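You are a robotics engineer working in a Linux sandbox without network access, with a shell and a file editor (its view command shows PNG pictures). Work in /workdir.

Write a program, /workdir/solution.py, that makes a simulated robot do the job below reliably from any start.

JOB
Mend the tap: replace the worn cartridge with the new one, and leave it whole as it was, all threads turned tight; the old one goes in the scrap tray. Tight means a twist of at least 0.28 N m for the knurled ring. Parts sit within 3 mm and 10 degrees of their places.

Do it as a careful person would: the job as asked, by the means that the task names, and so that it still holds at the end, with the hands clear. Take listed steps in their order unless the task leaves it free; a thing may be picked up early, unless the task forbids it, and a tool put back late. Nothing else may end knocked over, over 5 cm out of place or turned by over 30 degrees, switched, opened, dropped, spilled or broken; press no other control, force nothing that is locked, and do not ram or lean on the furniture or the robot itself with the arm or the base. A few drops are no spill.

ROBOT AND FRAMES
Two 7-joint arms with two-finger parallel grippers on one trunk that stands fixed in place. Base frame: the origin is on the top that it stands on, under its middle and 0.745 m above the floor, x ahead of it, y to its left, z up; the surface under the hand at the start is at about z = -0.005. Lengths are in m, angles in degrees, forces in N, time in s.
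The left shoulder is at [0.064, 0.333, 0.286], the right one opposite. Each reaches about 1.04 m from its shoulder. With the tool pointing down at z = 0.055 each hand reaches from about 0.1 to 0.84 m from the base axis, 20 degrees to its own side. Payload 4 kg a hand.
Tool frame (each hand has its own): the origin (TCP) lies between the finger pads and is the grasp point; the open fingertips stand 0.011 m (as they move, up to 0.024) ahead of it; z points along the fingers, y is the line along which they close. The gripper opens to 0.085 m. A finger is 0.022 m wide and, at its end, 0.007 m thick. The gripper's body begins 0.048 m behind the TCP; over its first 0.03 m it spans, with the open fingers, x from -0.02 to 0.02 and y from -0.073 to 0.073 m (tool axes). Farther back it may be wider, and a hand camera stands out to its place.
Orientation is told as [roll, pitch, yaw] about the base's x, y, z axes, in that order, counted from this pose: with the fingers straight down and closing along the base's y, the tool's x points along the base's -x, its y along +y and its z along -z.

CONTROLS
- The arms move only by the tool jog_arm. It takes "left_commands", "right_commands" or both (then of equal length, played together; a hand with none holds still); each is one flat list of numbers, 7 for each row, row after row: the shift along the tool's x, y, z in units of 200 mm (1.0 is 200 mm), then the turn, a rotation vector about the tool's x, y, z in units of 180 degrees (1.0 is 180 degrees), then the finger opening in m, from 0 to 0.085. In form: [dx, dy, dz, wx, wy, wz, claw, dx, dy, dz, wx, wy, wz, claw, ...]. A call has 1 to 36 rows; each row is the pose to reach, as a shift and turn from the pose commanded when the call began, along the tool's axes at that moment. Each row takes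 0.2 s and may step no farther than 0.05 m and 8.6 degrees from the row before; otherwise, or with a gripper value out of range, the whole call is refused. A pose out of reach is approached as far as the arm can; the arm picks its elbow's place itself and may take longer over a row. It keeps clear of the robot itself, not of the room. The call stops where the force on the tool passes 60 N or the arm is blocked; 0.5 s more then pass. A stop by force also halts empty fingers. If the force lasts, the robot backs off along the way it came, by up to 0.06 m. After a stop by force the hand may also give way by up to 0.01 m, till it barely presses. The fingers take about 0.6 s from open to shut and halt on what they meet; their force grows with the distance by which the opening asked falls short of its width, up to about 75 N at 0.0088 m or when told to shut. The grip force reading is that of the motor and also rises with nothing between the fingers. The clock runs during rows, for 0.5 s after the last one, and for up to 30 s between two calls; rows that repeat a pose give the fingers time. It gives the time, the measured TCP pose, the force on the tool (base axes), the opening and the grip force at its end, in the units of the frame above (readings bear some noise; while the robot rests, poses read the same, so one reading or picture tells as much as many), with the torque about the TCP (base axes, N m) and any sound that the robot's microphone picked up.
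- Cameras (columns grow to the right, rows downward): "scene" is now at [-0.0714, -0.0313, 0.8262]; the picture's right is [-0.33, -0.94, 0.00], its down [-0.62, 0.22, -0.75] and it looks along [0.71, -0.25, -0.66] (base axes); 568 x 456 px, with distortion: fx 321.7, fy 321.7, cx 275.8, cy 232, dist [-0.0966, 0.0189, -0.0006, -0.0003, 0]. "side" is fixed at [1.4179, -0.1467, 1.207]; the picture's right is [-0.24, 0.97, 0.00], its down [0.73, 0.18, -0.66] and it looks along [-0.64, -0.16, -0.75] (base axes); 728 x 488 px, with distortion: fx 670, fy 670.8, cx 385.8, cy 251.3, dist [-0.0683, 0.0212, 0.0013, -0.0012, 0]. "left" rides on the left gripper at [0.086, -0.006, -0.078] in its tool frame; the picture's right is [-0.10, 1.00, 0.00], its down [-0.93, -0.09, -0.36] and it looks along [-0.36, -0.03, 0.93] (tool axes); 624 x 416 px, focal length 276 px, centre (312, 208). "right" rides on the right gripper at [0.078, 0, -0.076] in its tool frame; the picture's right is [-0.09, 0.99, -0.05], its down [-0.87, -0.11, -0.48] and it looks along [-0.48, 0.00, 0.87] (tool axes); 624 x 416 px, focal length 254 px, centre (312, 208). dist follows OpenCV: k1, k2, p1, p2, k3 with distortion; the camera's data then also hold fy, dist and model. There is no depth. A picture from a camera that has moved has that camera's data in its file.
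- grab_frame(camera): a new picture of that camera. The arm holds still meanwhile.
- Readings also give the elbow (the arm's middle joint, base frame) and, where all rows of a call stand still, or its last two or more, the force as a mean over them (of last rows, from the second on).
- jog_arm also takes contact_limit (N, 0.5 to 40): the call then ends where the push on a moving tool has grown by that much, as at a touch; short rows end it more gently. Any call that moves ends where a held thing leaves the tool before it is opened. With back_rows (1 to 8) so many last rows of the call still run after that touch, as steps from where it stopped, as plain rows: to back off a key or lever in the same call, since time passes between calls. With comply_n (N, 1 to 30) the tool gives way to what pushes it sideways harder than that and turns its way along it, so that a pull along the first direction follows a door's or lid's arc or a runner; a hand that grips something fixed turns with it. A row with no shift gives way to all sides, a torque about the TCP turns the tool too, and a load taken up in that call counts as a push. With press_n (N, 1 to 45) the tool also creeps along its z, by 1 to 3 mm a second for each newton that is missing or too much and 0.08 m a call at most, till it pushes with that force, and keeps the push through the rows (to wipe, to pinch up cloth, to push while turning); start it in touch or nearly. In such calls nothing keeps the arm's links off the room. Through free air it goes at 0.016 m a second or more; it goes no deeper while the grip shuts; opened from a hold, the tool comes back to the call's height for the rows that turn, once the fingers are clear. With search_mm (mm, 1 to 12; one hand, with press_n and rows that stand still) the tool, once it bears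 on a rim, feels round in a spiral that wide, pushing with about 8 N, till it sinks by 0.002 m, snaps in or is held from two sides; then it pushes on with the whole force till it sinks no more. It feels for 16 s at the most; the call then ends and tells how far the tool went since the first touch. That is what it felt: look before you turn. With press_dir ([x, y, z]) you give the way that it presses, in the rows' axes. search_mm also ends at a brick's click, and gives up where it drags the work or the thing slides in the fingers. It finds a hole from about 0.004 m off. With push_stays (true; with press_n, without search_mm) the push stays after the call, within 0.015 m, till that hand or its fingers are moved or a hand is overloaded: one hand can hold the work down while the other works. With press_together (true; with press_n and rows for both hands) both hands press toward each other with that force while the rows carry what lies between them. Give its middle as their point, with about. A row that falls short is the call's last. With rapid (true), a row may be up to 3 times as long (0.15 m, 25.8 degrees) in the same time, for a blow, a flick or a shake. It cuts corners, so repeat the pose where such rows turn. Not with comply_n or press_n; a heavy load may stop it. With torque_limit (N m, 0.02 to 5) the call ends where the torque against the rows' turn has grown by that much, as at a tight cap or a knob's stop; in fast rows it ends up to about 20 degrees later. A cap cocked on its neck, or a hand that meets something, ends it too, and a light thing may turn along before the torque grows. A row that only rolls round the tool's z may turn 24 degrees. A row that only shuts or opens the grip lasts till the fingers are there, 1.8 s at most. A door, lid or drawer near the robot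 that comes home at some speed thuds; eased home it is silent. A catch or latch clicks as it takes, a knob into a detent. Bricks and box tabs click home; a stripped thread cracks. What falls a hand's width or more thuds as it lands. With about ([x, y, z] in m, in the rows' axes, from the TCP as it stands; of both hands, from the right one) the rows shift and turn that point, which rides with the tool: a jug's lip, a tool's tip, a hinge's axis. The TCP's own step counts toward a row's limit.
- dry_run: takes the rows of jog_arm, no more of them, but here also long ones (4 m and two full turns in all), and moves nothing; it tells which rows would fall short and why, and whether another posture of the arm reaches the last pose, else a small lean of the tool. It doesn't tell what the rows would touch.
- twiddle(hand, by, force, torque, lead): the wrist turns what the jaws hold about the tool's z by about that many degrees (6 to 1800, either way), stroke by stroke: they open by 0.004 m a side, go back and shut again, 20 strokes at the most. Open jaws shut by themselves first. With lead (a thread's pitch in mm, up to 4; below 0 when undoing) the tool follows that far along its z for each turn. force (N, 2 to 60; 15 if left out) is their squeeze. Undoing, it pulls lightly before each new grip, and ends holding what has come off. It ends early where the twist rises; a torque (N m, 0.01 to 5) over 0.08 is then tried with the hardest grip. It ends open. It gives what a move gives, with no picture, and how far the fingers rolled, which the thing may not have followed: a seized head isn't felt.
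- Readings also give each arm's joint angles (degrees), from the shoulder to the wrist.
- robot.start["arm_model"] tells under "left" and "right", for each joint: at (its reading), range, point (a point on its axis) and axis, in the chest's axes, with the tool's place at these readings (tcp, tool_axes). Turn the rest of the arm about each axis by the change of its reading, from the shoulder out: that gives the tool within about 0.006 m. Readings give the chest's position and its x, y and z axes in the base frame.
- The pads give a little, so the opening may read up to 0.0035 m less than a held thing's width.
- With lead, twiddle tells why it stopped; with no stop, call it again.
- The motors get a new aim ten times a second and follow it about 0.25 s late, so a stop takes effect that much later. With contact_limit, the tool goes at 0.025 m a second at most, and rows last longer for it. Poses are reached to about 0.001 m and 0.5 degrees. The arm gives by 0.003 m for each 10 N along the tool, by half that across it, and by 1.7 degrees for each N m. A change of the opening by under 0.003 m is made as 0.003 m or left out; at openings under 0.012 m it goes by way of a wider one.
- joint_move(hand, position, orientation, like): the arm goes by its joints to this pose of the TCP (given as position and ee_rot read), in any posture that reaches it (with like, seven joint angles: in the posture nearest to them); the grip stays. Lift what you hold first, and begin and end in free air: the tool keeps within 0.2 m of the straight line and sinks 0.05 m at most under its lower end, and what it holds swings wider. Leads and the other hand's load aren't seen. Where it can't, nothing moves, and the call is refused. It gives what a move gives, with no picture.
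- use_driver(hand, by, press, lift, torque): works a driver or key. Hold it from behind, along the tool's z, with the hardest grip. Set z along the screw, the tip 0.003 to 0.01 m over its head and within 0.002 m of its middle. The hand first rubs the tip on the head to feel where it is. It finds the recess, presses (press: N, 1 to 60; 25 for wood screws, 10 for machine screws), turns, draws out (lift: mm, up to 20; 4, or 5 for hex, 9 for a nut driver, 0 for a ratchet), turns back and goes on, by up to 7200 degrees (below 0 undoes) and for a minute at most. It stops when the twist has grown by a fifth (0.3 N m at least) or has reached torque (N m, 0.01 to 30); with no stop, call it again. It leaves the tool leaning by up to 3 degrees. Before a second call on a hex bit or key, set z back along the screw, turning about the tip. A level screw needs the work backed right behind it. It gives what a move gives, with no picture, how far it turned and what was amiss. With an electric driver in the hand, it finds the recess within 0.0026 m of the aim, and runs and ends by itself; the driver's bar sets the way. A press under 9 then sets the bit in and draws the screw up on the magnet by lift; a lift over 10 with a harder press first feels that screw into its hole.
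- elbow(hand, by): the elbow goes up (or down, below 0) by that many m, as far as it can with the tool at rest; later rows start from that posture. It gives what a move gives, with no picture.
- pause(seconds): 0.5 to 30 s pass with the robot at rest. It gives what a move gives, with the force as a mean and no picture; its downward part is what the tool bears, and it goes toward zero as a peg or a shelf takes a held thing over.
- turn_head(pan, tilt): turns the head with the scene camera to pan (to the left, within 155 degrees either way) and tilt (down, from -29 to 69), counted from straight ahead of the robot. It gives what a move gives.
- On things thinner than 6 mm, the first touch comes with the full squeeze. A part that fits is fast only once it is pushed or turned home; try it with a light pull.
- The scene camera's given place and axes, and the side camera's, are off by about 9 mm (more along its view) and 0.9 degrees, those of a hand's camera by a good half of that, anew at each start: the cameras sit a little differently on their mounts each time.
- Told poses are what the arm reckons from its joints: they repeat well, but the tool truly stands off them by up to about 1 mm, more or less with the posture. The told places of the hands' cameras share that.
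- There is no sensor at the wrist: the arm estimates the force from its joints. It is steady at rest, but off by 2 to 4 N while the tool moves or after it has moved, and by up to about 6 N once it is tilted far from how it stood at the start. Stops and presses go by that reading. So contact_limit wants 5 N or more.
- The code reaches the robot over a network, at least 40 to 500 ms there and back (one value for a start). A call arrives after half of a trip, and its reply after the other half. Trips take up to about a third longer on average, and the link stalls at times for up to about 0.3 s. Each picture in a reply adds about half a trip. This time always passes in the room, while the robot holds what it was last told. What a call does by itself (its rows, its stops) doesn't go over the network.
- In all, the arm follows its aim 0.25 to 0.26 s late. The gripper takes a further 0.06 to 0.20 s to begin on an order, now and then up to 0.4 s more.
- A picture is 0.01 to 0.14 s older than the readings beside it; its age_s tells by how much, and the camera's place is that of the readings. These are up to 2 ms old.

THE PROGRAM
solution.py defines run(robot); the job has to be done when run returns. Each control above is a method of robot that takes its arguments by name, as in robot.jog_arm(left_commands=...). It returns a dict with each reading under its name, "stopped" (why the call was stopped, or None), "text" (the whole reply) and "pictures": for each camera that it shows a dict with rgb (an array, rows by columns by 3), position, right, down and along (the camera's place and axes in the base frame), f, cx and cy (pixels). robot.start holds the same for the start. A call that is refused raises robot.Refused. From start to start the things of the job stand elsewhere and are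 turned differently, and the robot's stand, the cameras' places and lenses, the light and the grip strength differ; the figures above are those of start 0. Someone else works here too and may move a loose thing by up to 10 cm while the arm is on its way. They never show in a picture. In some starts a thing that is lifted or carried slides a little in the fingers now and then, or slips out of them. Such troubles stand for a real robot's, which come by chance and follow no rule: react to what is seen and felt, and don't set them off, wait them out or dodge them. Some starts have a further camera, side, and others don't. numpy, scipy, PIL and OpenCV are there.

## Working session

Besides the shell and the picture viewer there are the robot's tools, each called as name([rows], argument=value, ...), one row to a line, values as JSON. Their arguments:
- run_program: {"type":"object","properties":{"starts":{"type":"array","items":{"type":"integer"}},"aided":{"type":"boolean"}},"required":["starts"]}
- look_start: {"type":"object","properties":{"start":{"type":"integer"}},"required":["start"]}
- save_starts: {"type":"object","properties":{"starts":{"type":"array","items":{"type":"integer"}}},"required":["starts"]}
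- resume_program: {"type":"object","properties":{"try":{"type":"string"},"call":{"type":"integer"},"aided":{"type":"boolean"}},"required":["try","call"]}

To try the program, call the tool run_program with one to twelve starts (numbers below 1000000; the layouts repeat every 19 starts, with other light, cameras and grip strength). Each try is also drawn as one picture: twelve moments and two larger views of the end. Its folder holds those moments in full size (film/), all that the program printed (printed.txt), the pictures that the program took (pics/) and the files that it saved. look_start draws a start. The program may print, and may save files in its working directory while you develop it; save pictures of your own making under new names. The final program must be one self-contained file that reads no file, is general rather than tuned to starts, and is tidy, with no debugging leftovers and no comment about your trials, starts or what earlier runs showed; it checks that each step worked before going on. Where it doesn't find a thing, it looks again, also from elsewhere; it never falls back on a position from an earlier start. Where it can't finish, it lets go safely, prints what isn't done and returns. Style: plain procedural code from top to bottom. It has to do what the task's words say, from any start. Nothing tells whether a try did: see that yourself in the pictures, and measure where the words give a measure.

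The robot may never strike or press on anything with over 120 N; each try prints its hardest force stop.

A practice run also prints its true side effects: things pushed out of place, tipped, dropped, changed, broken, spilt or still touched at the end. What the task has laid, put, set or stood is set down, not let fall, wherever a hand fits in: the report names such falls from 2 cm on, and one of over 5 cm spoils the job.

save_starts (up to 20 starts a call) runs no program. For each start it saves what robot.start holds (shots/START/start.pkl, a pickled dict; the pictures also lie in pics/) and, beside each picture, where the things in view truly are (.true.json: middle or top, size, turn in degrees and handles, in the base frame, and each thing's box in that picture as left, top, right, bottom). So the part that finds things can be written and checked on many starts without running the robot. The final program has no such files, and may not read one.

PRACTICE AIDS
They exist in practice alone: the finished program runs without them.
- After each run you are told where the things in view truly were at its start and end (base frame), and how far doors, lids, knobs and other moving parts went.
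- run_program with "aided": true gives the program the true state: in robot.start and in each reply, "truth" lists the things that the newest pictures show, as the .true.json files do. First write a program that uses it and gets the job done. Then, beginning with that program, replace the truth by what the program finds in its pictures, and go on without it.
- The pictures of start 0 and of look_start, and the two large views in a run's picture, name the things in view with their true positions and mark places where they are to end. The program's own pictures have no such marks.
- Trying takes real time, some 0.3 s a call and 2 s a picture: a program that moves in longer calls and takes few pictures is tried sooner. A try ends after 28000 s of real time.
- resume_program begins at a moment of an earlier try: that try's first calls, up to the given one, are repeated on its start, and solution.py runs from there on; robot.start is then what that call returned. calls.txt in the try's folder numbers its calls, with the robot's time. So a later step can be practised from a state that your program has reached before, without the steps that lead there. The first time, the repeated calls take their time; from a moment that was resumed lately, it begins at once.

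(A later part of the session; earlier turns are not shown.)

```bash
cd /workdir && ls && cat build.sh && wc -l src/*.py && cat src/motion.py
```

```text
build.sh
dev.py
e1.py
e2.py
e3.py
e4.py
e5.py
e6.py
ed.py
final.py
g.sh
lg.sh
lib0.py
mont.py
old
pics
pm.py
pv.py
runs
shots
sm.py
solution.py
src
start0
t1.py
t10.py
t11.py
t12.py
t13.py
t14.py
t15.py
t16.py
t17.py
t18.py
t19.py
t2.py
t20.py
t21.py
t22.py
t23.py
t3.py
t4.py
t5.py
t6.py
t7.py
t8.py
t9.py
tmp
#!/bin/bash
# build.sh [final] | build.sh dev [extra.py]
cd /workdir; cat src/motion.py src/seeing0.py src/seeing1.py src/seeing2.py src/seeing3.py src/seeing4.py src/job.py > final.py
if [ "$1" = final ]; then cp final.py solution.py; else cat final.py src/debug.py $2 > solution.py; fi
python3 -c "import solution" && wc -l final.py; awk 'length>120{print FILENAME": "FNR" too long"}' final.py
   67 src/debug.py
  898 src/job.py
  452 src/motion.py
   42 src/seeing0.py
   51 src/seeing1.py
  110 src/seeing2.py
  128 src/seeing3.py
  132 src/seeing4.py
 1880 total
"""Mend a mixer tap: take off its lever, dome and ring, swap the cartridge, and put it together again.

Lengths are in m, except for the models of the things, which are in mm and are scaled to what the camera sees.
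A thing's own frame has u along the spout (or its handle or rib), v to the left of that, and z up from its foot.
"""
from contextlib import suppress
from functools import cache
from itertools import combinations, product
from operator import itemgetter
from types import SimpleNamespace

import cv2
import numpy as np
from scipy import ndimage
from scipy.optimize import least_squares
from scipy.spatial import ConvexHull, cKDTree
from scipy.spatial.transform import Rotation

MERIT = itemgetter(0)       # choices are tuples that begin with how good they are
FINGERS_DOWN = np.diag([-1.0, 1.0, -1.0])
DOWN = np.array([0, 0, -1.0])
UPRIGHT = np.zeros(3)
UPPER_ARM, FOREARM, WRIST_TO_TCP = 0.421, 0.314, 0.31
WRIST_REACH = 0.705
SHUT, WIDE = 0.0, 0.085
PLAY = 0.014                # how much wider than a part the fingers stand to pass it
CLEAR_OF_ROOM = 0.45        # height at which a hand passes over everything on the bench
CLEAR_OF_TAP = 0.225        # height above the mat at which a hand and its load pass over the tap
MEETING = np.array([0.48, 0, CLEAR_OF_ROOM])        # where a part passes from hand to hand

SLAB_BACK, SLAB_FRONT, SLAB_SIDE, SLAB_TOP = -49.5, 109.5, 99.4, 28.3
MAT = (0.32, 0.65)
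DOTS = np.array([[8.0, -4.8, 161.8], [8.0, 4.8, 161.8]])
PITCH = 0.0015
STROKE = 176
TIGHT = 0.5                 # N m; well over the twist asked for, since the reading is coarse

# size: outer diameter; width: between the pads; grip: of the fingertips above the foot; seat: of the foot on the tap;
# travel: how far it is lifted to come free; period: the turn after which the fingers fit it again;
# section: radius and height of the corners of its round body; waists: height and width where it can be held anyhow.
CARTRIDGE = dict(size=35, height=72, seat=78.5, travel=45, waists=[(15, 35), (44, 24)],
                 section=[(0, 0), (17.3, 0), (17.3, 30), (12, 30), (12, 52), (5.5, 52), (5.5, 72), (0, 72)])
PARTS = {
    "lever": SimpleNamespace(size=41, height=23.5, width=41, grip=3, seat=138, travel=21, period=180,
                             waists=[(11, 41)], section=[(0, 0), (20.5, 0), (20.5, 21), (0, 23.5)]),
    "dome": SimpleNamespace(size=48, height=20, width=48, grip=3.5, seat=115, travel=21, period=15, waists=[(8, 48)],
                            section=[(21.7, 0), (24, 0), (24, 14), (18.2, 20.3), (13, 20.3), (13, 18), (21.7, 14)]),
    "ring": SimpleNamespace(size=41, height=17.5, width=40, grip=8.5, seat=110, travel=29, period=15, waists=[(11, 40)],
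                            section=[(12.5, 0), (17.3, 0), (17.3, 5.5), (20.2, 5.5), (20.2, 17.6), (12.5, 17.6)]),
    "worn cartridge": SimpleNamespace(width=24, grip=40, period=15, **CARTRIDGE),
    "new cartridge": SimpleNamespace(width=9, grip=57, period=90, **CARTRIDGE),
}


class Trouble(Exception):
    """A step did not work."""


def altered(record, **changes):
    return SimpleNamespace(**{**vars(record), **changes})


# ---------------------------------------------------------------- geometry

def heading(degrees):
    return np.array([np.cos(np.radians(degrees)), np.sin(np.radians(degrees))])


def bearing(vector):
    return np.degrees(np.arctan2(vector[1], vector[0]))


def wrap(angle, period=360.0):
    return (angle + period / 2) % period - period / 2


def at(xy, z):
    return np.array([xy[0], xy[1], z])


def apart(first, second):
    """The level distance between places."""
    return np.linalg.norm(np.asarray(first)[..., :2] - np.asarray(second)[..., :2], axis=-1)


def turn(vector):
    return Rotation.from_rotvec(vector, degrees=True).as_matrix()


def twist_between(first, second):
    return Rotation.from_matrix(first.T @ second).as_rotvec(degrees=True)


def between(first, second, share):
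    return first[0] + (second[0] - first[0]) * share, first[1] @ turn(twist_between(first[1], second[1]) * share)


def tool_axes(yaw, lean=UPRIGHT):
    """The fingers down, turned by yaw and then leant by a level rotation vector."""
    return turn(lean) @ turn([0, 0, yaw]) @ FINGERS_DOWN


def yaw_and_lean(frame):
    normal = np.cross(DOWN, frame[:, 2])
    lean = normal / max(np.linalg.norm(normal), 1e-9) * slant(frame)
    return bearing(-(turn(-lean) @ frame)[:, 0]), lean


def slant(frame):
    """By how many degrees the fingers point away from straight down."""
    return np.degrees(np.arctan2(np.hypot(*frame[:2, 2]), -frame[2, 2]))


def lean_toward(way, degrees):
    """The lean that makes the fingers point a little along a level way."""
    return at(heading(way - 90), 0) * degrees


def box(u, v, z):
    return np.array([(a, b, c) for a in u for b in v for c in z], float)


def circle(radius, z, count=12):
    return np.array([at(radius * heading(a), z) for a in np.arange(count) * 360 / count])


def grid(middle, half, cell, z):
    """Points of a level square."""
    steps = np.arange(-round(half / cell), round(half / cell) + 1) * cell
    x, y = np.meshgrid(middle[0] + steps, middle[1] + steps)
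    return np.dstack([x, y, np.full_like(x, z)])


def placed(points, xy, z, yaw, scale):
    """Points of a model in the base frame."""
    return at(xy, z) + np.asarray(points, float) * scale / 1000 @ turn([0, 0, yaw]).T


def on_tap(tap, points):
    return placed(points, tap.place, tap.floor, tap.yaw, tap.scale)


def over_slab(tap, points):
    u, v, _ = np.moveaxis((points - at(tap.place, 0)) @ turn([0, 0, tap.yaw]) * 1000 / tap.scale, -1, 0)
    return (u > SLAB_BACK) & (u < SLAB_FRONT) & (abs(v) < SLAB_SIDE)


def level(tap, height):
    return tap.floor + height * tap.scale / 1000


def middle_of(name):
    return np.array([0, 0, PARTS[name].height / 2])


def handle_points(u, v, z):
    """Points of the lever's handle, with z counted from its sloping middle."""
    points = box(u, v, z)
    return points + np.outer(17 + 0.11 * points[:, 0], [0, 0, 1])


def corners(name):
    """Points round the edges of a part."""
    rims = [circle(radius, z) for radius, z in PARTS[name].section if radius]
    return np.vstack(rims + [handle_points(range(25, 90, 10), (-10, 10), (-2, 2))] * (name == "lever"))


def body_points(tap, name, middle, axes):
    """The same in the base frame, for one pose of the part or for many."""
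    return middle[..., None, :] + (corners(name) - middle_of(name)) * tap.scale / 1000 @ np.swapaxes(axes, -1, -2)


def tip_length(opening):
    """How far the fingertips stand ahead of the TCP; they swing on links as they shut."""
    return np.sqrt(0.05715 ** 2 - (opening / 2 - 0.0049) ** 2) - 0.0325


def hand_hulls(opening):
    """The fingers and the gripper's body as convex groups of points in the tool's frame."""
    gap, tip = opening / 2, tip_length(opening)
    pad = np.vstack([box((-0.011, 0.011), (gap, gap + 0.008), [tip]),
                     box((-0.014, 0.014), (gap, gap + 0.02), [tip - 0.04])])
    links = np.vstack([box((-0.02, 0.02), (gap, gap + 0.028), [tip - 0.04]),
                       box((-0.02, 0.02), (0, 0.07), [-0.075])])
    body = np.vstack([circle(0.038, -0.055), circle(0.045, -0.14)])
    return [hull * [1, side, 1] for hull in (pad, links) for side in (-1, 1)] + [body]


def whole_hand(opening):
    """The same with the camera, the housings on the gripper and the wrist."""
    return hand_hulls(opening) + [box((0.05, 0.11), (-0.027, 0.027), (-0.065, -0.12)),
                                  box((-0.06, -0.03), (-0.022, 0.022), (-0.082, -0.135)),
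                                  box((0.04, 0.08), (-0.048, 0.048), (-0.15, -0.185)),
                                  np.vstack([circle(0.046, -0.14), circle(0.046, -0.3)])]


@cache
def hand_points(opening):
    points = [np.linspace(a, b, 7) for hull in whole_hand(opening) for a, b in combinations(hull, 2)]
    return np.unique(np.round(np.vstack(points), 3), axis=0)


@cache
def hand_faces(opening):
    return [np.unique(ConvexHull(hull).equations.round(5), axis=0) for hull in whole_hand(opening)]


def clearance(points, opening, place, frame):
    """How near these points come to a hand at this pose; below 0 some are inside it."""
    local = frame.T @ (points - place).T
    return min((faces[:, :3] @ local + faces[:, 3:]).max(0).min() for faces in hand_faces(opening))


# ---------------------------------------------------------------- moving an arm

def make_arm(robot, hand):
    arm = SimpleNamespace(robot=robot, hand=hand, model=robot.start["arm_model"][hand], reply=robot.start,
                          side=1 if hand == "left" else -1, opening=WIDE, held=None)
    arm.aim = pose(arm)
    return arm


def ask(arm, control, **arguments):
    """Use a control of the robot and keep its readings."""
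    try:
        arm.reply = getattr(arm.robot, control)(**arguments)
    except arm.robot.Refused as refusal:
        raise Trouble(f"the robot refused a move ({refusal})") from None
    return arm.reply


def position(arm):
    return np.array(arm.reply[arm.hand + "_position"])


def pose(arm):
    angles = arm.reply[arm.hand + "_ee_rot"]
    return position(arm), Rotation.from_euler("xyz", angles, degrees=True).as_matrix() @ FINGERS_DOWN


def push(arm, way=DOWN):
    """How hard the tool presses this way; below 0 it pulls."""
    return -way @ arm.reply[arm.hand + "_contact_force"]


def width(arm):
    return arm.reply[arm.hand + "_gripper_width"]


def shoulder(arm):
    return np.array(arm.reply["chest position"]) + at(arm.model["point"][0], arm.model["point"][1][2])


def outward(arm, place):
    return bearing(np.asarray(place)[:2] - shoulder(arm)[:2])


def wrist_angle(arm, place, yaw):
    """How far from the middle of its travel the wrist stands with the tool at this place and yaw."""
    return wrap(yaw - outward(arm, place) - 180)


def wrist_yaw(arm, place, angle=0.0):
    return outward(arm, place) + 180 + angle


def in_reach(arm, place, frame):
    wrist = place - WRIST_TO_TCP * frame[:, 2] - shoulder(arm)
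    return np.hypot(*wrist[:2]) > 0.255 + 0.28 * wrist[2] and np.linalg.norm(wrist) < WRIST_REACH


def wrist_bend(arm, place, frame):
    """The angle between the forearm and the tool at a pose within reach, with the elbow up."""
    wrist = place - WRIST_TO_TCP * frame[:, 2] - shoulder(arm)
    span = min(np.linalg.norm(wrist), WRIST_REACH)
    climb = np.arcsin(wrist[2] / span) - np.arccos((span ** 2 + FOREARM ** 2 - UPPER_ARM ** 2) / (2 * span * FOREARM))
    return np.degrees(np.arccos(at(np.cos(climb) * heading(bearing(wrist)), np.sin(climb)) @ frame[:, 2]))


def lean_to_reach(arm, place, yaw=0.0, point=(0, 0, 0), lean=UPRIGHT):
    """A lean, as near as may be to the given one, with which a point of the tool comfortably reaches a place."""
    for angle in sorted(np.arange(-40, 60, 0.5), key=abs):
        tried = lean + lean_toward(outward(arm, place), angle)
        frame = tool_axes(yaw, tried)
        if in_reach(arm, place - frame @ point, frame):
            return tried
    raise Trouble("a place is out of reach")


def miss(arm, wanted):
    """How far the tool stands off a pose, in mm and in degrees."""
    place, frame = pose(arm)
    return np.linalg.norm(place - wanted[0]) * 1000, np.linalg.norm(twist_between(frame, wanted[1]))


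def check_hold(arm):
    if arm.held and width(arm) < arm.held.width - 0.004:
        name, arm.held = arm.held.name, None
        raise Trouble(f"the {name} slipped out of the fingers")


def jog(arm, poses, **options):
    """Play rows through these poses and tell why they were stopped. arm.aim follows the pose last commanded."""
    place, frame = arm.aim
    numbers = []
    for p, r in poses:
        numbers += [*(frame.T @ (p - place) / 0.2), *(twist_between(frame, r) / 180), arm.opening]
    options[arm.hand + "_commands"] = [float(n) for n in numbers]
    reply = ask(arm, "jog_arm", **options)
    if "out of reach" in reply["text"] or "now the measured one" in reply["text"]:
        arm.aim = pose(arm)
    elif reply["stopped"]:
        line = [between(a, b, s) for a, b in zip([arm.aim] + poses, poses) for s in np.linspace(0, 1, 20)]
        arm.aim = min(line, key=lambda passed: np.hypot(*miss(arm, passed)))
    else:
        arm.aim = poses[-1]
    check_hold(arm)
    return reply["stopped"]


def stand(arm, rows=1, **options):
    return jog(arm, [arm.aim] * rows, **options)


def grip(arm, opening):
    arm.opening, arm.held = min(opening, WIDE), None
    stand(arm)
    return width(arm)


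def slide(arm, vector, step, **options):
    count = int(np.clip(np.ceil(np.linalg.norm(vector) / step - 1e-6), 1, 36))
    return jog(arm, [(arm.aim[0] + vector * (i + 1) / count, arm.aim[1]) for i in range(count)], **options)


def shift(arm, rise, step, **options):
    """Go straight up or down."""
    return slide(arm, -rise * DOWN, step, **options)


def let_go(arm, distance=0.04):
    """Open the fingers and draw them back off the part."""
    grip(arm, width(arm) + PLAY)
    slide(arm, -distance * arm.aim[1][:, 2], 0.015)


def roll(arm, degrees, step=12, lead=0.0, **options):
    """Turn about the tool's own axis, clockwise from above, sinking by lead for each full turn."""
    place, frame = arm.aim
    angles = np.linspace(0, degrees, int(np.ceil(abs(degrees) / step)) + 1)[1:]
    return jog(arm, [(place - [0, 0, lead * a / 360], frame @ turn([0, 0, a])) for a in angles], **options)


def raise_elbow(arm):
    """Bring the elbow back up when it has wandered to one side."""
    wrist = arm.aim[0] - WRIST_TO_TCP * arm.aim[1][:, 2]
    aside = (arm.reply[arm.hand + "_elbow"] - shoulder(arm))[:2] @ heading(outward(arm, wrist) + 90)
    if abs(aside) > 0.22 - 0.2 * apart(wrist, shoulder(arm)):
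        ask(arm, "elbow", hand=arm.hand, by=0.3)
        arm.aim = pose(arm)


def move(arm, place, yaw=None, lean=None, step=0.03, rest=0):
    """Go straight through free air, turning the way that keeps the wrist off its stops."""
    start = arm.aim[0]
    start_yaw, start_lean = yaw_and_lean(arm.aim[1])
    lean = lean_to_reach(arm, place) if lean is None else lean
    by_joint = wrist_yaw(arm, start, -arm.side * arm.reply[arm.hand + "_joint angles"][6])
    start_yaw = by_joint + wrap(start_yaw - by_joint)
    kept = np.clip(start_yaw - wrist_yaw(arm, place), -160, 160)
    yaw = wrist_yaw(arm, place, kept if yaw is None else wrist_angle(arm, place, yaw))
    angle = abs(yaw - start_yaw) + np.linalg.norm(lean - start_lean)
    count = int(max(1, np.ceil(np.linalg.norm(place - start) / step), np.ceil(angle / 7.5)))
    poses = [(start + (place - start) * s,
              tool_axes(start_yaw + (yaw - start_yaw) * s, start_lean + (lean - start_lean) * s))
             for s in np.minimum(np.arange(1, count + rest + 1) / count, 1)]
    for first in range(0, len(poses), 18):
        leg = poses[first:first + 18]
        if jog(arm, leg):
            raise Trouble("the arm was " + arm.reply["stopped"])
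        off, askew = miss(arm, leg[-1])
        arm.aim = between(arm.aim, pose(arm), 1.0 if off > 2 or askew > 1.2 else 0.1)
        if off > 15 or askew > 5:
            raise Trouble("the arm fell short of a pose")


def move_exactly(arm, place, yaw, lean=UPRIGHT):
    for _ in range(3):
        move(arm, place, yaw, lean, step=0.02, rest=3)
        off, askew = miss(arm, (place, tool_axes(yaw, lean)))
        if off < 0.5 and askew < 0.4:
            return
        arm.aim = between(arm.aim, pose(arm), 0.7)


def high_place(arm, way):
    return at(shoulder(arm)[:2] + 0.45 * heading(way), CLEAR_OF_ROOM)


def swing(arm, way):
    """Swing the hand, high above the bench and with the elbow up, till it stands this way from the shoulder."""
    shift(arm, max(CLEAR_OF_ROOM - position(arm)[2], 0), 0.03)
    begin = outward(arm, position(arm))
    for angle in np.linspace(begin, way, int(abs(way - begin) / 45) + 2)[1:].tolist():
        try:
            ask(arm, "joint_move", hand=arm.hand, position=high_place(arm, angle).tolist(),
                orientation=[0, 0, wrap(angle + 180)], like=[-arm.side * angle, 20, 0, 55, 0, 105, 0])
            arm.aim = pose(arm)
        except Trouble:
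            move(arm, high_place(arm, angle), angle + 180, UPRIGHT)
        check_hold(arm)
        if arm.reply["stopped"]:
            raise Trouble("the arm was " + arm.reply["stopped"])


def creep(arm, way, goal):
    """Go gently this way, at most till level with a goal, and tell whether something was met."""
    for _ in range(5):
        free, left = push(arm, way), way @ (goal - arm.aim[0])
        if left < 0.001 or not slide(arm, left * way, 0.0025, contact_limit=6):
            return push(arm, way) - free > 3 and way @ (goal - position(arm)) > 0.001
        met = position(arm)
        slide(arm, 0.0025 * way, 0.0025)
        if way @ (position(arm) - met) < 0.0012:
            return True
    return True


def touch_down(arm, lowest):
    return creep(arm, DOWN, at(arm.aim[0], lowest))


def press(arm, newtons):
    """Lean on what the tool touches, through the arm's own give."""
    for _ in range(10):
        missing = newtons - push(arm)
        if missing < 2.5 or shift(arm, -min(missing / 2600, 0.009), 0.002):
            break


def ease(arm):
    """Take the push or pull off, leaving the tool where it is."""
    shift(arm, position(arm)[2] - arm.aim[0][2], 0.005)


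def pull(arm, height, newtons):
    """Rise slowly to a height, pulling no harder than this, and tell whether that was enough."""
    for _ in range(3):
        if not shift(arm, height - arm.aim[0][2], 0.00125, contact_limit=newtons):
            return True
        ease(arm)
    return False
```

```bash
cd /workdir && sed -n 1,520p src/job.py
```

```text
# ---------------------------------------------------------------- looking about

def rise(job):
    """Go straight up till the hand and its load are clear of the tap."""
    z = job.tap.floor + CLEAR_OF_TAP
    if job.arm.aim[0][2] < z - 0.01:
        move(job.arm, at(job.arm.aim[0], z), step=0.02)


def travel(job, place, yaw=None, lean=None):
    """Rise, then cross to a place above the things."""
    rise(job)
    if apart(place, job.arm.aim[0]) > 0.1:
        raise_elbow(job.arm)
    move(job.arm, place, yaw, lean, rest=1)
    raise_elbow(job.arm)


def hover(job, place, yaw=None, lean=None):
    travel(job, at(place, job.tap.floor + CLEAR_OF_TAP), yaw, lean)


def look(job):
    """A picture from the working hand, with the hand itself masked out."""
    arm = job.arm
    view = make_view(arm.robot.grab_frame(camera=arm.hand)["pictures"][arm.hand], job.fix)
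    place, frame = pose(arm)
    view.clear = clear_of(view, [place + hull @ frame.T for hull in hand_hulls(width(arm))], 10)
    return view


def look_down_on(job, place, height=0.3, angle=0):
    """A picture with the hand's camera straight above a place and the wrist near this angle, as reach allows."""
    arm = job.arm
    reach = np.clip(apart(place, shoulder(arm)), 0.28, 0.9)
    eye = at(shoulder(arm)[:2] + reach * heading(outward(arm, place)), job.tap.floor + height)
    eye[:2] += heading(job.tap.yaw) * max((job.tap.place - eye[:2]) @ heading(job.tap.yaw) - 0.07, 0)
    squint = np.degrees(np.arccos(job.gaze[2]))
    for tried in sorted(range(-130, 131, 10), key=lambda other: abs(other - angle)):
        yaw = wrist_yaw(arm, eye, tried)
        lean = lean_to_reach(arm, eye, yaw, job.eye, lean_toward(yaw + 180, max(0, squint - 20)))
        if (tool_axes(yaw, lean) @ job.gaze)[2] < -np.cos(np.radians(26)):
            break
    tcp = eye - tool_axes(yaw, lean) @ job.eye
    travel(job, at(tcp, max(tcp[2], job.tap.floor + CLEAR_OF_TAP)), yaw, lean)
    return look(job)


def without(job, view, hulls=()):
    """A picture with the tap's body and these other things masked out, and with its cues read."""
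    return read_cues(altered(view, clear=clear_of(view, [*tap_hulls(job.tap)[:2], *hulls], 2)), job.mat)


def spot(job, view, name, near, reach):
    """Where a picture shows the tray or a part standing on the mat, or None."""
    tap, view = job.tap, without(job, view)
    if name == "tray":
        return find_tray(view, near, reach, tap.floor)
    if name in ("lever", "dome"):
        hub, yaw, score = find_lever(view, near, reach, tap.floor, tap.scale)
        if name == "lever":
            return SimpleNamespace(place=hub, yaw=yaw) if score > 0.22 else None
        if score > 0.22:
            view.cues["edge"] *= clear_of(view, [placed(circle(22, 22), hub, tap.floor, 0, tap.scale)], 1)[..., None]
    place, score = find_round(view, name, near, reach, tap.floor, tap.scale)
    yaw = find_rib(view, place, tap.floor, tap.scale) if name == "new cartridge" else 0
    return SimpleNamespace(place=place, yaw=yaw) if score > 0.42 else None


def locate(job, name):
    """Find a standing thing from straight above: first where it was last known to be, then all over the mat."""
    places = list(on_tap(job.tap, box((0, 150), (-210, 210, 0), [0]))[:, :2])
    if known := job.loose.pop(name, None):
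        places = [known.place] * 2 + sorted(places, key=lambda place: apart(place, known.place))
    for tried, place in enumerate(places):
        for angle in ((0, 40, -40), (-50, 20, 60))[tried % 2]:
            view = look_down_on(job, place, angle=angle)
            thing = spot(job, view, name, place, 0.15)
            if thing is None:
                break
            if apart(thing.place, place) < 0.02 and thing.yaw is not None:
                job.loose[name] = thing
                return thing
            place = thing.place
    raise Trouble(f"the {name} is not to be found")


def standing(job, name, thing):
    """The middle and the axes of a part that stands on the mat."""
    return at(thing.place, level(job.tap, PARTS[name].height / 2)), turn([0, 0, thing.yaw or 0])


def still_there(job, name, thing, slack):
    """Look from just above a part, and tell whether it stands upright within slack of where it is thought to."""
    middle, axes = standing(job, name, thing)
    middles = grid(middle, 0.02, 0.001, middle[2]).reshape(-1, 3)
    view = softened(without(job, look(job)), 1.3)
    scores = pose_scores([view], name, middles, np.tile(axes, (len(middles), 1, 1)), job.tap)
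    return scores.max() > 0.06 and apart(middles[scores.argmax()], middle) < slack


def work_yaw(job, way=0):
    """The yaw over the tap that has the camera look from this side of the spout, as far as the wrist allows."""
    angle = wrist_angle(job.arm, job.tap.place, job.tap.yaw + 180) + way
    return wrist_yaw(job.arm, job.tap.place, np.clip(angle, -135, 135))


def search_tap(job):
    """Look for the slab from high above where it is thought to be, and around there."""
    for u, v in ((70, 0), (70, 120), (70, -120), (190, 0)):
        view = look_down_on(job, on_tap(job.tap, [u, v, 0]), 0.42)
        score, place, yaw = search_slab(view, job.tap.place, 0.16, job.tap.floor, job.tap.yaw + np.arange(-60, 61, 3))
        if score > 0.35:
            job.tap.place, job.tap.yaw = place, yaw
            return view
    raise Trouble("the tap is not to be found")


def follow_tap(job):
    """Hover over the column and see where the tap stands now; it is loose and shifts as it is worked on."""
    for _ in range(4):
        hover(job, job.tap.place, work_yaw(job), UPRIGHT)
        seen = track_slab(look(job), job.tap)
        if seen is None:
            job.tap = track_slab(search_tap(job), job.tap, (16, 5)) or job.tap
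            continue
        job.tap.place, job.tap.yaw = seen.place + job.felt_offset, seen.yaw
        if apart(job.tap.place, position(job.arm)) < 0.005:
            return
    raise Trouble("the tap is not seen well enough")


def glance(robot, arms):
    """The tap as the head's camera shows it, with that picture."""
    picture = robot.start["pictures"]["scene"]
    for pan in (0, -40, 40, None):
        view = make_view(picture)
        score, place, yaw = search_slab(view, [0.5, 0], 0.65, 0.0, np.arange(-90, 90, 10))
        if score > 0.4:
            way = bearing(place)
            return SimpleNamespace(place=place, yaw=way + wrap(yaw - way, 180), floor=0.0, scale=1.0), view
        if pan is None:
            raise Trouble("the tap is not to be found")
        for arm in arms:
            swing(arm, 90 * arm.side)
        robot.turn_head(pan=pan, tilt=45)
        picture = robot.grab_frame(camera="scene")["pictures"]["scene"]


def choose_hand(job, robot):
    """Give the work to the arm that reaches it best, and put the other one aside."""
    arms = [make_arm(robot, hand) for hand in ("left", "right")]
    mounts = {arm.hand: pose(arm) for arm in arms}
    job.tap, view = glance(robot, arms)
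    job.mat = around_slab(job.tap)
    for name in ("tray", "new cartridge"):
        if thing := spot(job, view, name, job.tap.place, 0.36):
            job.loose[name] = thing

    def strain(arm):
        reach = apart(shoulder(arm), job.tap.place)
        others = [apart(shoulder(arm), thing.place) for thing in job.loose.values()]
        return reach + 10 * max(abs(reach - 0.45) - 0.15, 0) + sum(max(abs(d - 0.48) - 0.2, 0) for d in others)

    job.arm, job.helper = sorted(arms, key=strain)
    camera, (place, frame) = robot.start["pictures"][job.arm.hand], mounts[job.arm.hand]
    job.eye, job.gaze = (camera["position"] - place) @ frame, camera["along"] @ frame
    swing(job.helper, 90 * job.helper.side)
    swing(job.arm, outward(job.arm, job.tap.place))


def sound(job, place, z, margin, opening=SHUT):
    """Touch a top that is within margin of the height z with the fingertips, and tell its height."""
    arm, tip = job.arm, tip_length(opening)
    grip(arm, opening)
    move(arm, at(place, z + tip + margin), lean=UPRIGHT, rest=1)
    if not touch_down(arm, z + tip - margin):
        raise Trouble("the fingertips met nothing where a top should be")
    ease(arm)
    return position(arm)[2] - tip


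def survey(job):
    """Measure the tap, and the hand's camera by it; map the mat and find what stands on it."""
    arm = job.arm
    views = [search_tap(job)]
    views += [look_down_on(job, on_tap(job.tap, [110, v, 0]), 0.36) for v in (150, -150)]
    for angle, height in ((-110, 0.27), (110, CLEAR_OF_TAP), (0, CLEAR_OF_TAP)):
        yaw = wrist_yaw(arm, job.tap.place, angle)
        travel(job, on_tap(job.tap, [37, 0, 0]) + at(0.025 * heading(yaw), height), yaw)
        views.append(look(job))
    job.tap, job.fix, agreement = calibrate(views, job.tap, job.fix)
    if agreement < 40 or abs(job.tap.scale - 1) > 0.2:
        raise Trouble("the pictures of the tap don't agree")
    hub = PARTS["lever"].seat + PARTS["lever"].height
    hover(job, job.tap.place, work_yaw(job), UPRIGHT)
    touches = [(hub, sound(job, job.tap.place, level(job.tap, hub), 0.025))]
    job.tap, job.fix, _ = calibrate(views, job.tap, job.fix, touches)
    job.mat, job.room = find_mat([read_cues(view, around_slab(job.tap)) for view in views], job.tap)
    for name, view in product(("tray", "new cartridge"), views[2:0:-1]):
        if thing := spot(job, view, name, view.place, 0.22):
            job.loose[name] = thing
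    locate(job, "tray")
    bare = free_place(job, "ring")
    hover(job, bare)
    touches.append((0, sound(job, bare, job.tap.floor, 0.012)))
    job.tap, job.fix, _ = calibrate(views, job.tap, job.fix, touches)
    job.first_views = [without(job, view, tap_hulls(job.tap)[2:]) for view in views[:3]]


# ---------------------------------------------------------------- making room

def outline(job, name, thing):
    """Convex groups of points on a loose thing."""
    if name != "tray":
        return [body_points(job.tap, name, *standing(job, name, thing))]
    u, v = (np.linspace(-side / 2, side / 2, 17) * 1000 for side in thing.sides)
    walls = [wall for end in (0, -1) for wall in (box(u, [v[end]], (0, 21)), box([u[end]], v, (0, 21)))]
    return [placed(wall, thing.place, job.tap.floor, thing.yaw, 1.0) for wall in walls]


def obstacles(job, but=None, above=0.003):
    """Points all over the tap, the loose things but one and what may stand behind the mat, from this height up."""
    slab = box(np.linspace(SLAB_BACK, SLAB_FRONT, 21), np.linspace(-SLAB_SIDE, SLAB_SIDE, 26), [SLAB_TOP])
    column = np.vstack([circle(29, 36, 24), circle(24, 135, 24), circle(6, 152)])
    tops = [on_tap(job.tap, points) for points in (slab, column, box([-185], range(-320, 321, 16), [160]))]
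    tops += [points for item in job.loose.items() if item[0] != but for points in outline(job, *item)]
    spout = on_tap(job.tap, box(range(30, 150, 8), (-13, 0, 13), (70, 91, 112)))
    points = np.vstack([spout] + [np.vstack(tops) + depth * DOWN for depth in np.arange(0, 0.16, 0.008)])
    return points[points[:, 2] > job.tap.floor + above]


def free_place(job, name):
    """A bare place on the mat, in easy reach and with room for the hand, where a part can wait."""
    places = job.mat[job.room > 0.025][::3] if len(job.mat) else []
    if not len(places):
        raise Trouble("there is no room on the mat")
    rims = places[:, None, :2] + placed(corners(name), [0, 0], 0, job.tap.yaw, job.tap.scale)[:, :2]
    others = np.vstack([obstacles(job)] + [at(thing.place, job.tap.floor) for thing in job.loose.values()])
    off_mat, nearest = cKDTree(job.mat[:, :2]).query(rims)
    edge = (job.room[nearest] - off_mat).min(1)
    gap = cKDTree(np.unique(others[:, :2], axis=0)).query(rims)[0].min(1)
    tall = cKDTree(others[others[:, 2] > job.tap.floor + 0.06, :2]).query(places[:, :2])[0]
    reach = apart(places, shoulder(job.arm))
    wants = [3 * (0.015 - edge), 0.3 * (0.04 - edge), 3 * (0.03 - gap), 0.055 - gap, 2 * (0.13 - tall),
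             10 * (abs(reach - 0.48) - 0.19), abs(reach - 0.48) - 0.12]
    return places[(np.maximum(wants, 0).sum(0) + 0.1 * apart(places, job.tap.place)).argmin(), :2]


def grip_yaws(job, name, thing):
    """The yaws at which an upright hand can squeeze a part on the mat; two, square to each other, centre it."""
    arm, part = job.arm, PARTS[name]
    things, tcp, angles = obstacles(job, name), grip_place(job, part, thing.place, 0), np.arange(-155, 156, 5)
    if not in_reach(arm, tcp + [0, 0, 0.03], FINGERS_DOWN):
        return []
    room = [min(clearance(things, open_for(job, part), tcp, tool_axes(wrist_yaw(arm, tcp, angle))), 0.02)
            for angle in angles]
    choices = [(-np.inf, [])]
    for offset in np.arange(0, 360, part.period):
        last = wrist_angle(arm, tcp, thing.yaw + offset)
        at_tap = wrist_angle(arm, job.tap.place, job.tap.yaw + offset) if part.period >= 90 else 0
        for first in (last,) if name == "lever" else (last, last - 90, last + 90):
            wrist = max(abs(first), abs(last), abs(at_tap))
            least = np.interp(np.linspace(first, last, 10), angles, room).min()
            if wrist < 155 and least > 0.001:
                merit = least - 0.00005 * wrist + (0.02 if first != last and least > 0.005 else 0)
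                choices.append((merit, [last] if first == last else [first, last]))
    return [wrist_yaw(arm, tcp, angle) for angle in max(choices)[1]]


def access(job, things, grasp, middle, axes):
    """How well the hand gets at a part in this pose: the room on its way there, less for a wrist near its stops."""
    place, frame = hand_pose(grasp, middle, axes)
    way = [place - back * frame[:, 2] - up * DOWN for back, up in ((0, 0), (0.03, 0), (0.06, 0), (0.06, 0.05))]
    near = things[apart(things, place) < 0.3]
    room = min([0.01] + [clearance(near, grasp.width + PLAY, passed, frame) for passed in way if len(near)])
    wound = abs(wrist_angle(job.arm, place, yaw_and_lean(frame)[0])) + slant(frame)
    return room - 0.00002 * wound - 0.003 * max(wound - 155, wrist_bend(job.arm, way[2], frame) - 112, 0)


# ---------------------------------------------------------------- handling parts

def open_for(job, part):
    return max(part.width * job.tap.scale / 1000 + PLAY, 0.028)


def grip_place(job, part, place, foot):
    """Where the TCP is when it holds a part from above whose foot is at this height over the mat."""
    return at(place, level(job.tap, foot + part.grip) + tip_length(part.width * job.tap.scale / 1000))


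def hand_pose(grasp, middle, axes):
    """A grasp tells the hand's pose in the part's own frame, counted from the part's middle."""
    return middle + axes @ grasp.place, axes @ grasp.frame


def come_over(job, part, tcp, yaw):
    """Stand with the fingertips just above a part that is to be held at tcp."""
    move(job.arm, tcp + [0, 0, (part.height - part.grip + 14) / 1000], yaw, UPRIGHT, step=0.025, rest=1)


def squeeze(job, part, tcp, yaw):
    """Sink round a part with care and shut the fingers; tells whether the part is between them."""
    if touch_down(job.arm, tcp[2]):
        raise Trouble("the fingers came down on something")
    move_exactly(job.arm, tcp, yaw)
    widths = np.array([part.width] + [across for _, across in part.waists]) * job.tap.scale / 1000
    return abs(grip(job.arm, SHUT) - widths).min() < 0.004


def hold(job, name, yaw):
    """Note that the fingers hold a part from above, turned by this yaw against it."""
    place = grip_place(job, PARTS[name], [0, 0], -PARTS[name].height / 2) - [0, 0, job.tap.floor]
    job.arm.held = SimpleNamespace(name=name, width=width(job.arm), place=place, frame=tool_axes(yaw))


def resting_pose(job, foot):
    """The best pose of the hand for its load to rest at this place, on whichever face is nearest to being down."""
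    arm, tap, grasp = job.arm, job.tap, job.arm.held
    things, choices = obstacles(job, above=foot[2] - tap.floor + 0.003), []
    held_yaw, held_lean = yaw_and_lean(grasp.frame)
    held_lean = held_lean * np.clip(wrap(slant(grasp.frame), 90), -25, 25) / max(slant(grasp.frame), 1)
    for turned in range(-180, 180, 6):
        yaw, wanted = tap.yaw + turned + held_yaw, turn([0, 0, tap.yaw + turned]) @ held_lean
        lean = lean_to_reach(arm, foot + [0, 0, 0.045], yaw, -grasp.place @ grasp.frame, wanted)
        axes = tool_axes(yaw, lean) @ grasp.frame.T
        middle = foot + DOWN * body_points(tap, grasp.name, np.zeros(3), axes)[:, 2].min()
        amiss = 0.001 * np.linalg.norm(lean - wanted) + 0.0005 * abs(turned) * (grasp.name == "lever")
        choices.append((access(job, things, grasp, middle, axes) - amiss, hand_pose(grasp, middle, axes)))
    return max(choices, key=MERIT)[1]


def set_down(job, foot):
    """Lower the held part till it rests at this place, and tell how much higher than expected that was."""
    tcp, frame = resting_pose(job, foot)
    yaw, lean = yaw_and_lean(frame)
    hover(job, tcp, yaw)
    move(job.arm, tcp + [0, 0, 0.022], yaw, lean, step=0.025, rest=1)
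    if not touch_down(job.arm, foot[2]):
        raise Trouble(f"the {job.arm.held.name} found nothing to rest on")
    ease(job.arm)
    return position(job.arm)[2] - tcp[2]


def park(job):
    """Stand the held part on the mat; the lever lies as it did on the tap."""
    arm, grasp, room = job.arm, job.arm.held, job.room
    place = free_place(job, grasp.name)
    job.room = room * (apart(job.mat, place) > 0.03)        # if this fails, the next try goes elsewhere
    set_down(job, at(place, job.tap.floor))
    job.room = room
    thing = SimpleNamespace(place=place, yaw=bearing((arm.aim[1] @ grasp.frame.T)[:, 0]))
    let_go(arm)
    if not still_there(job, grasp.name, thing, 0.012):
        raise Trouble(f"the {grasp.name} does not stand where it was put")
    job.loose[grasp.name] = thing


def fetch(job, name):
    """Pick a part off the mat, upright and centred between the fingers. One that stands awkwardly is moved first."""
    arm, part = job.arm, PARTS[name]
    for _ in range(4):
        rise(job)
        arm.opening = WIDE
        thing = locate(job, name)
        tcp, yaws = grip_place(job, part, thing.place, 0), grip_yaws(job, name, thing)
        del job.loose[name]
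        if not yaws:
            stand_up(job, name, *standing(job, name, thing))
            continue
        hover(job, tcp, yaws[0])
        arm.opening = min(part.size / 1000 + 0.03, WIDE)
        come_over(job, part, tcp, yaws[0])
        if still_there(job, name, thing, 0.005):
            break
        job.loose[name] = thing
    else:
        del job.loose[name]
        raise Trouble(f"the {name} does not stand where it was seen")
    for yaw in yaws:
        grip(arm, open_for(job, part))
        if not squeeze(job, part, tcp, yaw):
            raise Trouble(f"the fingers missed the {name}")
    hold(job, name, yaws[-1] - thing.yaw)
    shift(arm, 0.02, 0.005)


# ---------------------------------------------------------------- parts that have fallen

def examine(job, name, place, views, known):
    """Look at a place from all round, and tell how surely the part lies there, with its middle and its axes."""
    way, views = outward(job.arm, place), list(views)
    for offset in (0.13 * heading(way + 90), 0.1 * heading(way), 0.13 * heading(way - 90), 0):
        with suppress(Trouble):
            views.append(without(job, look_down_on(job, place + offset), known))
    score, middle, axes = find_pose(views, name, place, job.tap)
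    inside = (body_points(job.tap, name, middle, axes) + middle) / 2
    blue = max(sample(view.cues["blue"], project(view, inside)).mean() for view in views) > 0.35
    if name == "new cartridge":
        return score * blue, middle, axes
    at_first = pose_scores([softened(view, 0.5) for view in job.first_views], name, middle[None], axes[None], job.tap)
    return (score - max(at_first[0] + 0.05, 0)) * (not blue), middle, axes


def find_fallen(job, name):
    """Look all over and around the mat for a part that lies anyhow, and tell its middle and its axes."""
    rise(job)
    job.arm.opening = WIDE
    follow_tap(job)
    known = slab_lines(job.tap) + [points for item in job.loose.items() for points in outline(job, *item)]
    views = [without(job, look_down_on(job, place, 0.36, (0, 0, -70, 70)[job.attempt % 4]), known)
             for place in on_tap(job.tap, box([110], (-180, 0, 180), [0]))]
    fits = []
    for rank, place in enumerate(likely_places(views, job.first_views, job.tap, job.mat)):
        score, middle, axes = examine(job, name, place, views, known)
        fits.append((score * 0.9 ** rank, middle, axes))
        if fits[-1][0] > (0.13 if job.attempt < 2 else 0.18):
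            break
    score, middle, axes = max(fits, key=MERIT)
    if score < 0.05:
        raise Trouble(f"the {name} is not to be found")
    return middle, axes


def grasps(tap, name, pitches, depths):
    """Ways to hold a part: coming at these angles from its top, with the fingertips so many mm past its waist."""
    waists = [(across, [0, 0, z], turn([0, 0, a])) for z, across in PARTS[name].waists for a in range(0, 360, 15)]
    if name == "lever":
        waists += [(23, middle_of(name), turn([a, 0, 0])) for a in (-90, 90)]
        waists += [(20, handle_points([62], [0], [0])[0], turn([0, 0, a])) for a in (0, 180)]
    body = body_points(tap, name, np.zeros(3), np.eye(3))
    for (across, waist, axes), pitch, depth in product(waists, pitches, depths):
        opening, frame = across * tap.scale / 1000, axes @ turn([0, pitch, 0]) @ FINGERS_DOWN
        place = (waist - middle_of(name)) * tap.scale / 1000 + frame[:, 2] * (depth / 1000 - tip_length(opening))
        if all(clearance(body, opening + more, place, frame) > 0 for more in (0.002, PLAY)):
            yield SimpleNamespace(name=name, width=opening, place=place, frame=frame, depth=depth)


def best_grasps(job, name, middle, axes):
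    """The best ways to take a part in this pose, with their merits: roomy, deep, steep, and best from its top."""
    ground = body_points(job.tap, name, middle, axes)[:, 2].min()
    things, choices = obstacles(job, above=ground - job.tap.floor + 0.003), []
    for grasp in grasps(job.tap, name, range(0, 360, 15), (9, 5, 1.5)):
        place, frame = hand_pose(grasp, middle, axes)
        if slant(frame) < 50 and all(in_reach(job.arm, place - back * frame[:, 2], frame) for back in (0, 0.06)):
            low = max(ground + 0.0012 - place[2] - (hand_points(grasp.width) @ frame[2]).min(), 0)
            merit = 0.0003 * grasp.depth - 0.0001 * slant(frame) + 0.005 * (slant(grasp.frame) < 35) - 3 * low
            choices.append((merit + access(job, things, grasp, middle, axes), grasp))
    kinds = {(grasp.width, grasp.depth, round(slant(grasp.frame))): (merit, grasp)
             for merit, grasp in sorted(choices, key=MERIT) if merit > -0.015}
    if not kinds:
        raise Trouble(f"the hand can't get at the {name}")
    return sorted(kinds.values(), key=MERIT, reverse=True)[:16]


def take(arm, grasp, place):
    """Go gently along the fingers to a place, and shut them on a part."""
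    way = arm.aim[1][:, 2]
    blocked = creep(arm, way, place) and way @ (place - position(arm)) > 0.004
    slide(arm, way * (way @ (position(arm) - arm.aim[0])), 0.005)
    if blocked or abs(grip(arm, SHUT) - grasp.width) > 0.004:
        grip(arm, grasp.width + PLAY)
        slide(arm, -0.06 * way, 0.015)
        raise Trouble(f"the fingers missed the {grasp.name}")
    arm.held = altered(grasp, width=width(arm))


def pick_up(job, grasp, middle, axes):
    arm = job.arm
    place, frame = hand_pose(grasp, middle, axes)
    back, (yaw, lean) = place - 0.06 * frame[:, 2], yaw_and_lean(frame)
    hover(job, back, yaw)
    arm.opening = grasp.width + PLAY
    move_exactly(arm, back, yaw, lean)
    take(arm, grasp, place)
    slide(arm, back - place, 0.006)


def meeting_axes(giver, first, second):
    """How a part is turned as it changes hands: the two lean alike toward each other, across the chest."""
    ways = [first.frame[:, 2], second.frame[:, 2]]
    half = np.degrees(np.arccos(np.clip(ways[0] @ ways[1], -1, 1))) / 2
    wanted = [turn([-side * half, 0, 0]) @ DOWN for side in (giver.side, -giver.side)]
    cameras = first.frame[:, 0] + 1.1 * second.frame[:, 0]
    return Rotation.align_vectors(wanted + [[1, 0, 0]], ways + [cameras], [1, 1, 0.005])[0].as_matrix()


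def hands_gap(giver, first, second):
    """The least room between two hands that come to and leave these grasps; below 0 if the wrists can't do it."""
    if first.frame[:, 2] @ second.frame[:, 2] > 0.3:
        return -1
    ahead = meeting_axes(giver, first, second)[0]
    gap = 0.01 if min(ahead @ first.frame[:, 0], ahead @ second.frame[:, 0]) > -0.4 else -1
    for still, moving in ((first, second), (second, first)):
        points = still.place + hand_points(still.width) @ still.frame.T
        for more, back in ((0, 0), (PLAY, 0), (PLAY, 0.025)):
            if gap > 0:
                place = moving.place - back * moving.frame[:, 2]
                gap = min(gap, clearance(points, moving.width + more, place, moving.frame))
    return gap


def plan_relay(job, first):
    """Grasps by which the other hand and then this one take a part over so that it ends held from its top.

    They are told after the room that they leave the hands. There are none where none are needed or none will do.
    """
    if slant(first.frame) < 35:
        return (0.01,)
    seconds = [(hands_gap(job.arm, first, second), second)
               for second in grasps(job.tap, first.name, range(90, 271, 15), [6])]
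    seconds = sorted(seconds, key=MERIT, reverse=True)[:40]
    plans = [(min(gap, hands_gap(job.helper, second, third)), second, third)
             for (gap, second), third in product(seconds, grasps(job.tap, first.name, [0], [5])) if gap > 0]
    return max([(-0.02,)] + [plan for plan in plans if plan[0] > 0.001], key=MERIT)


def hand_over(giver, taker, grasp):
```

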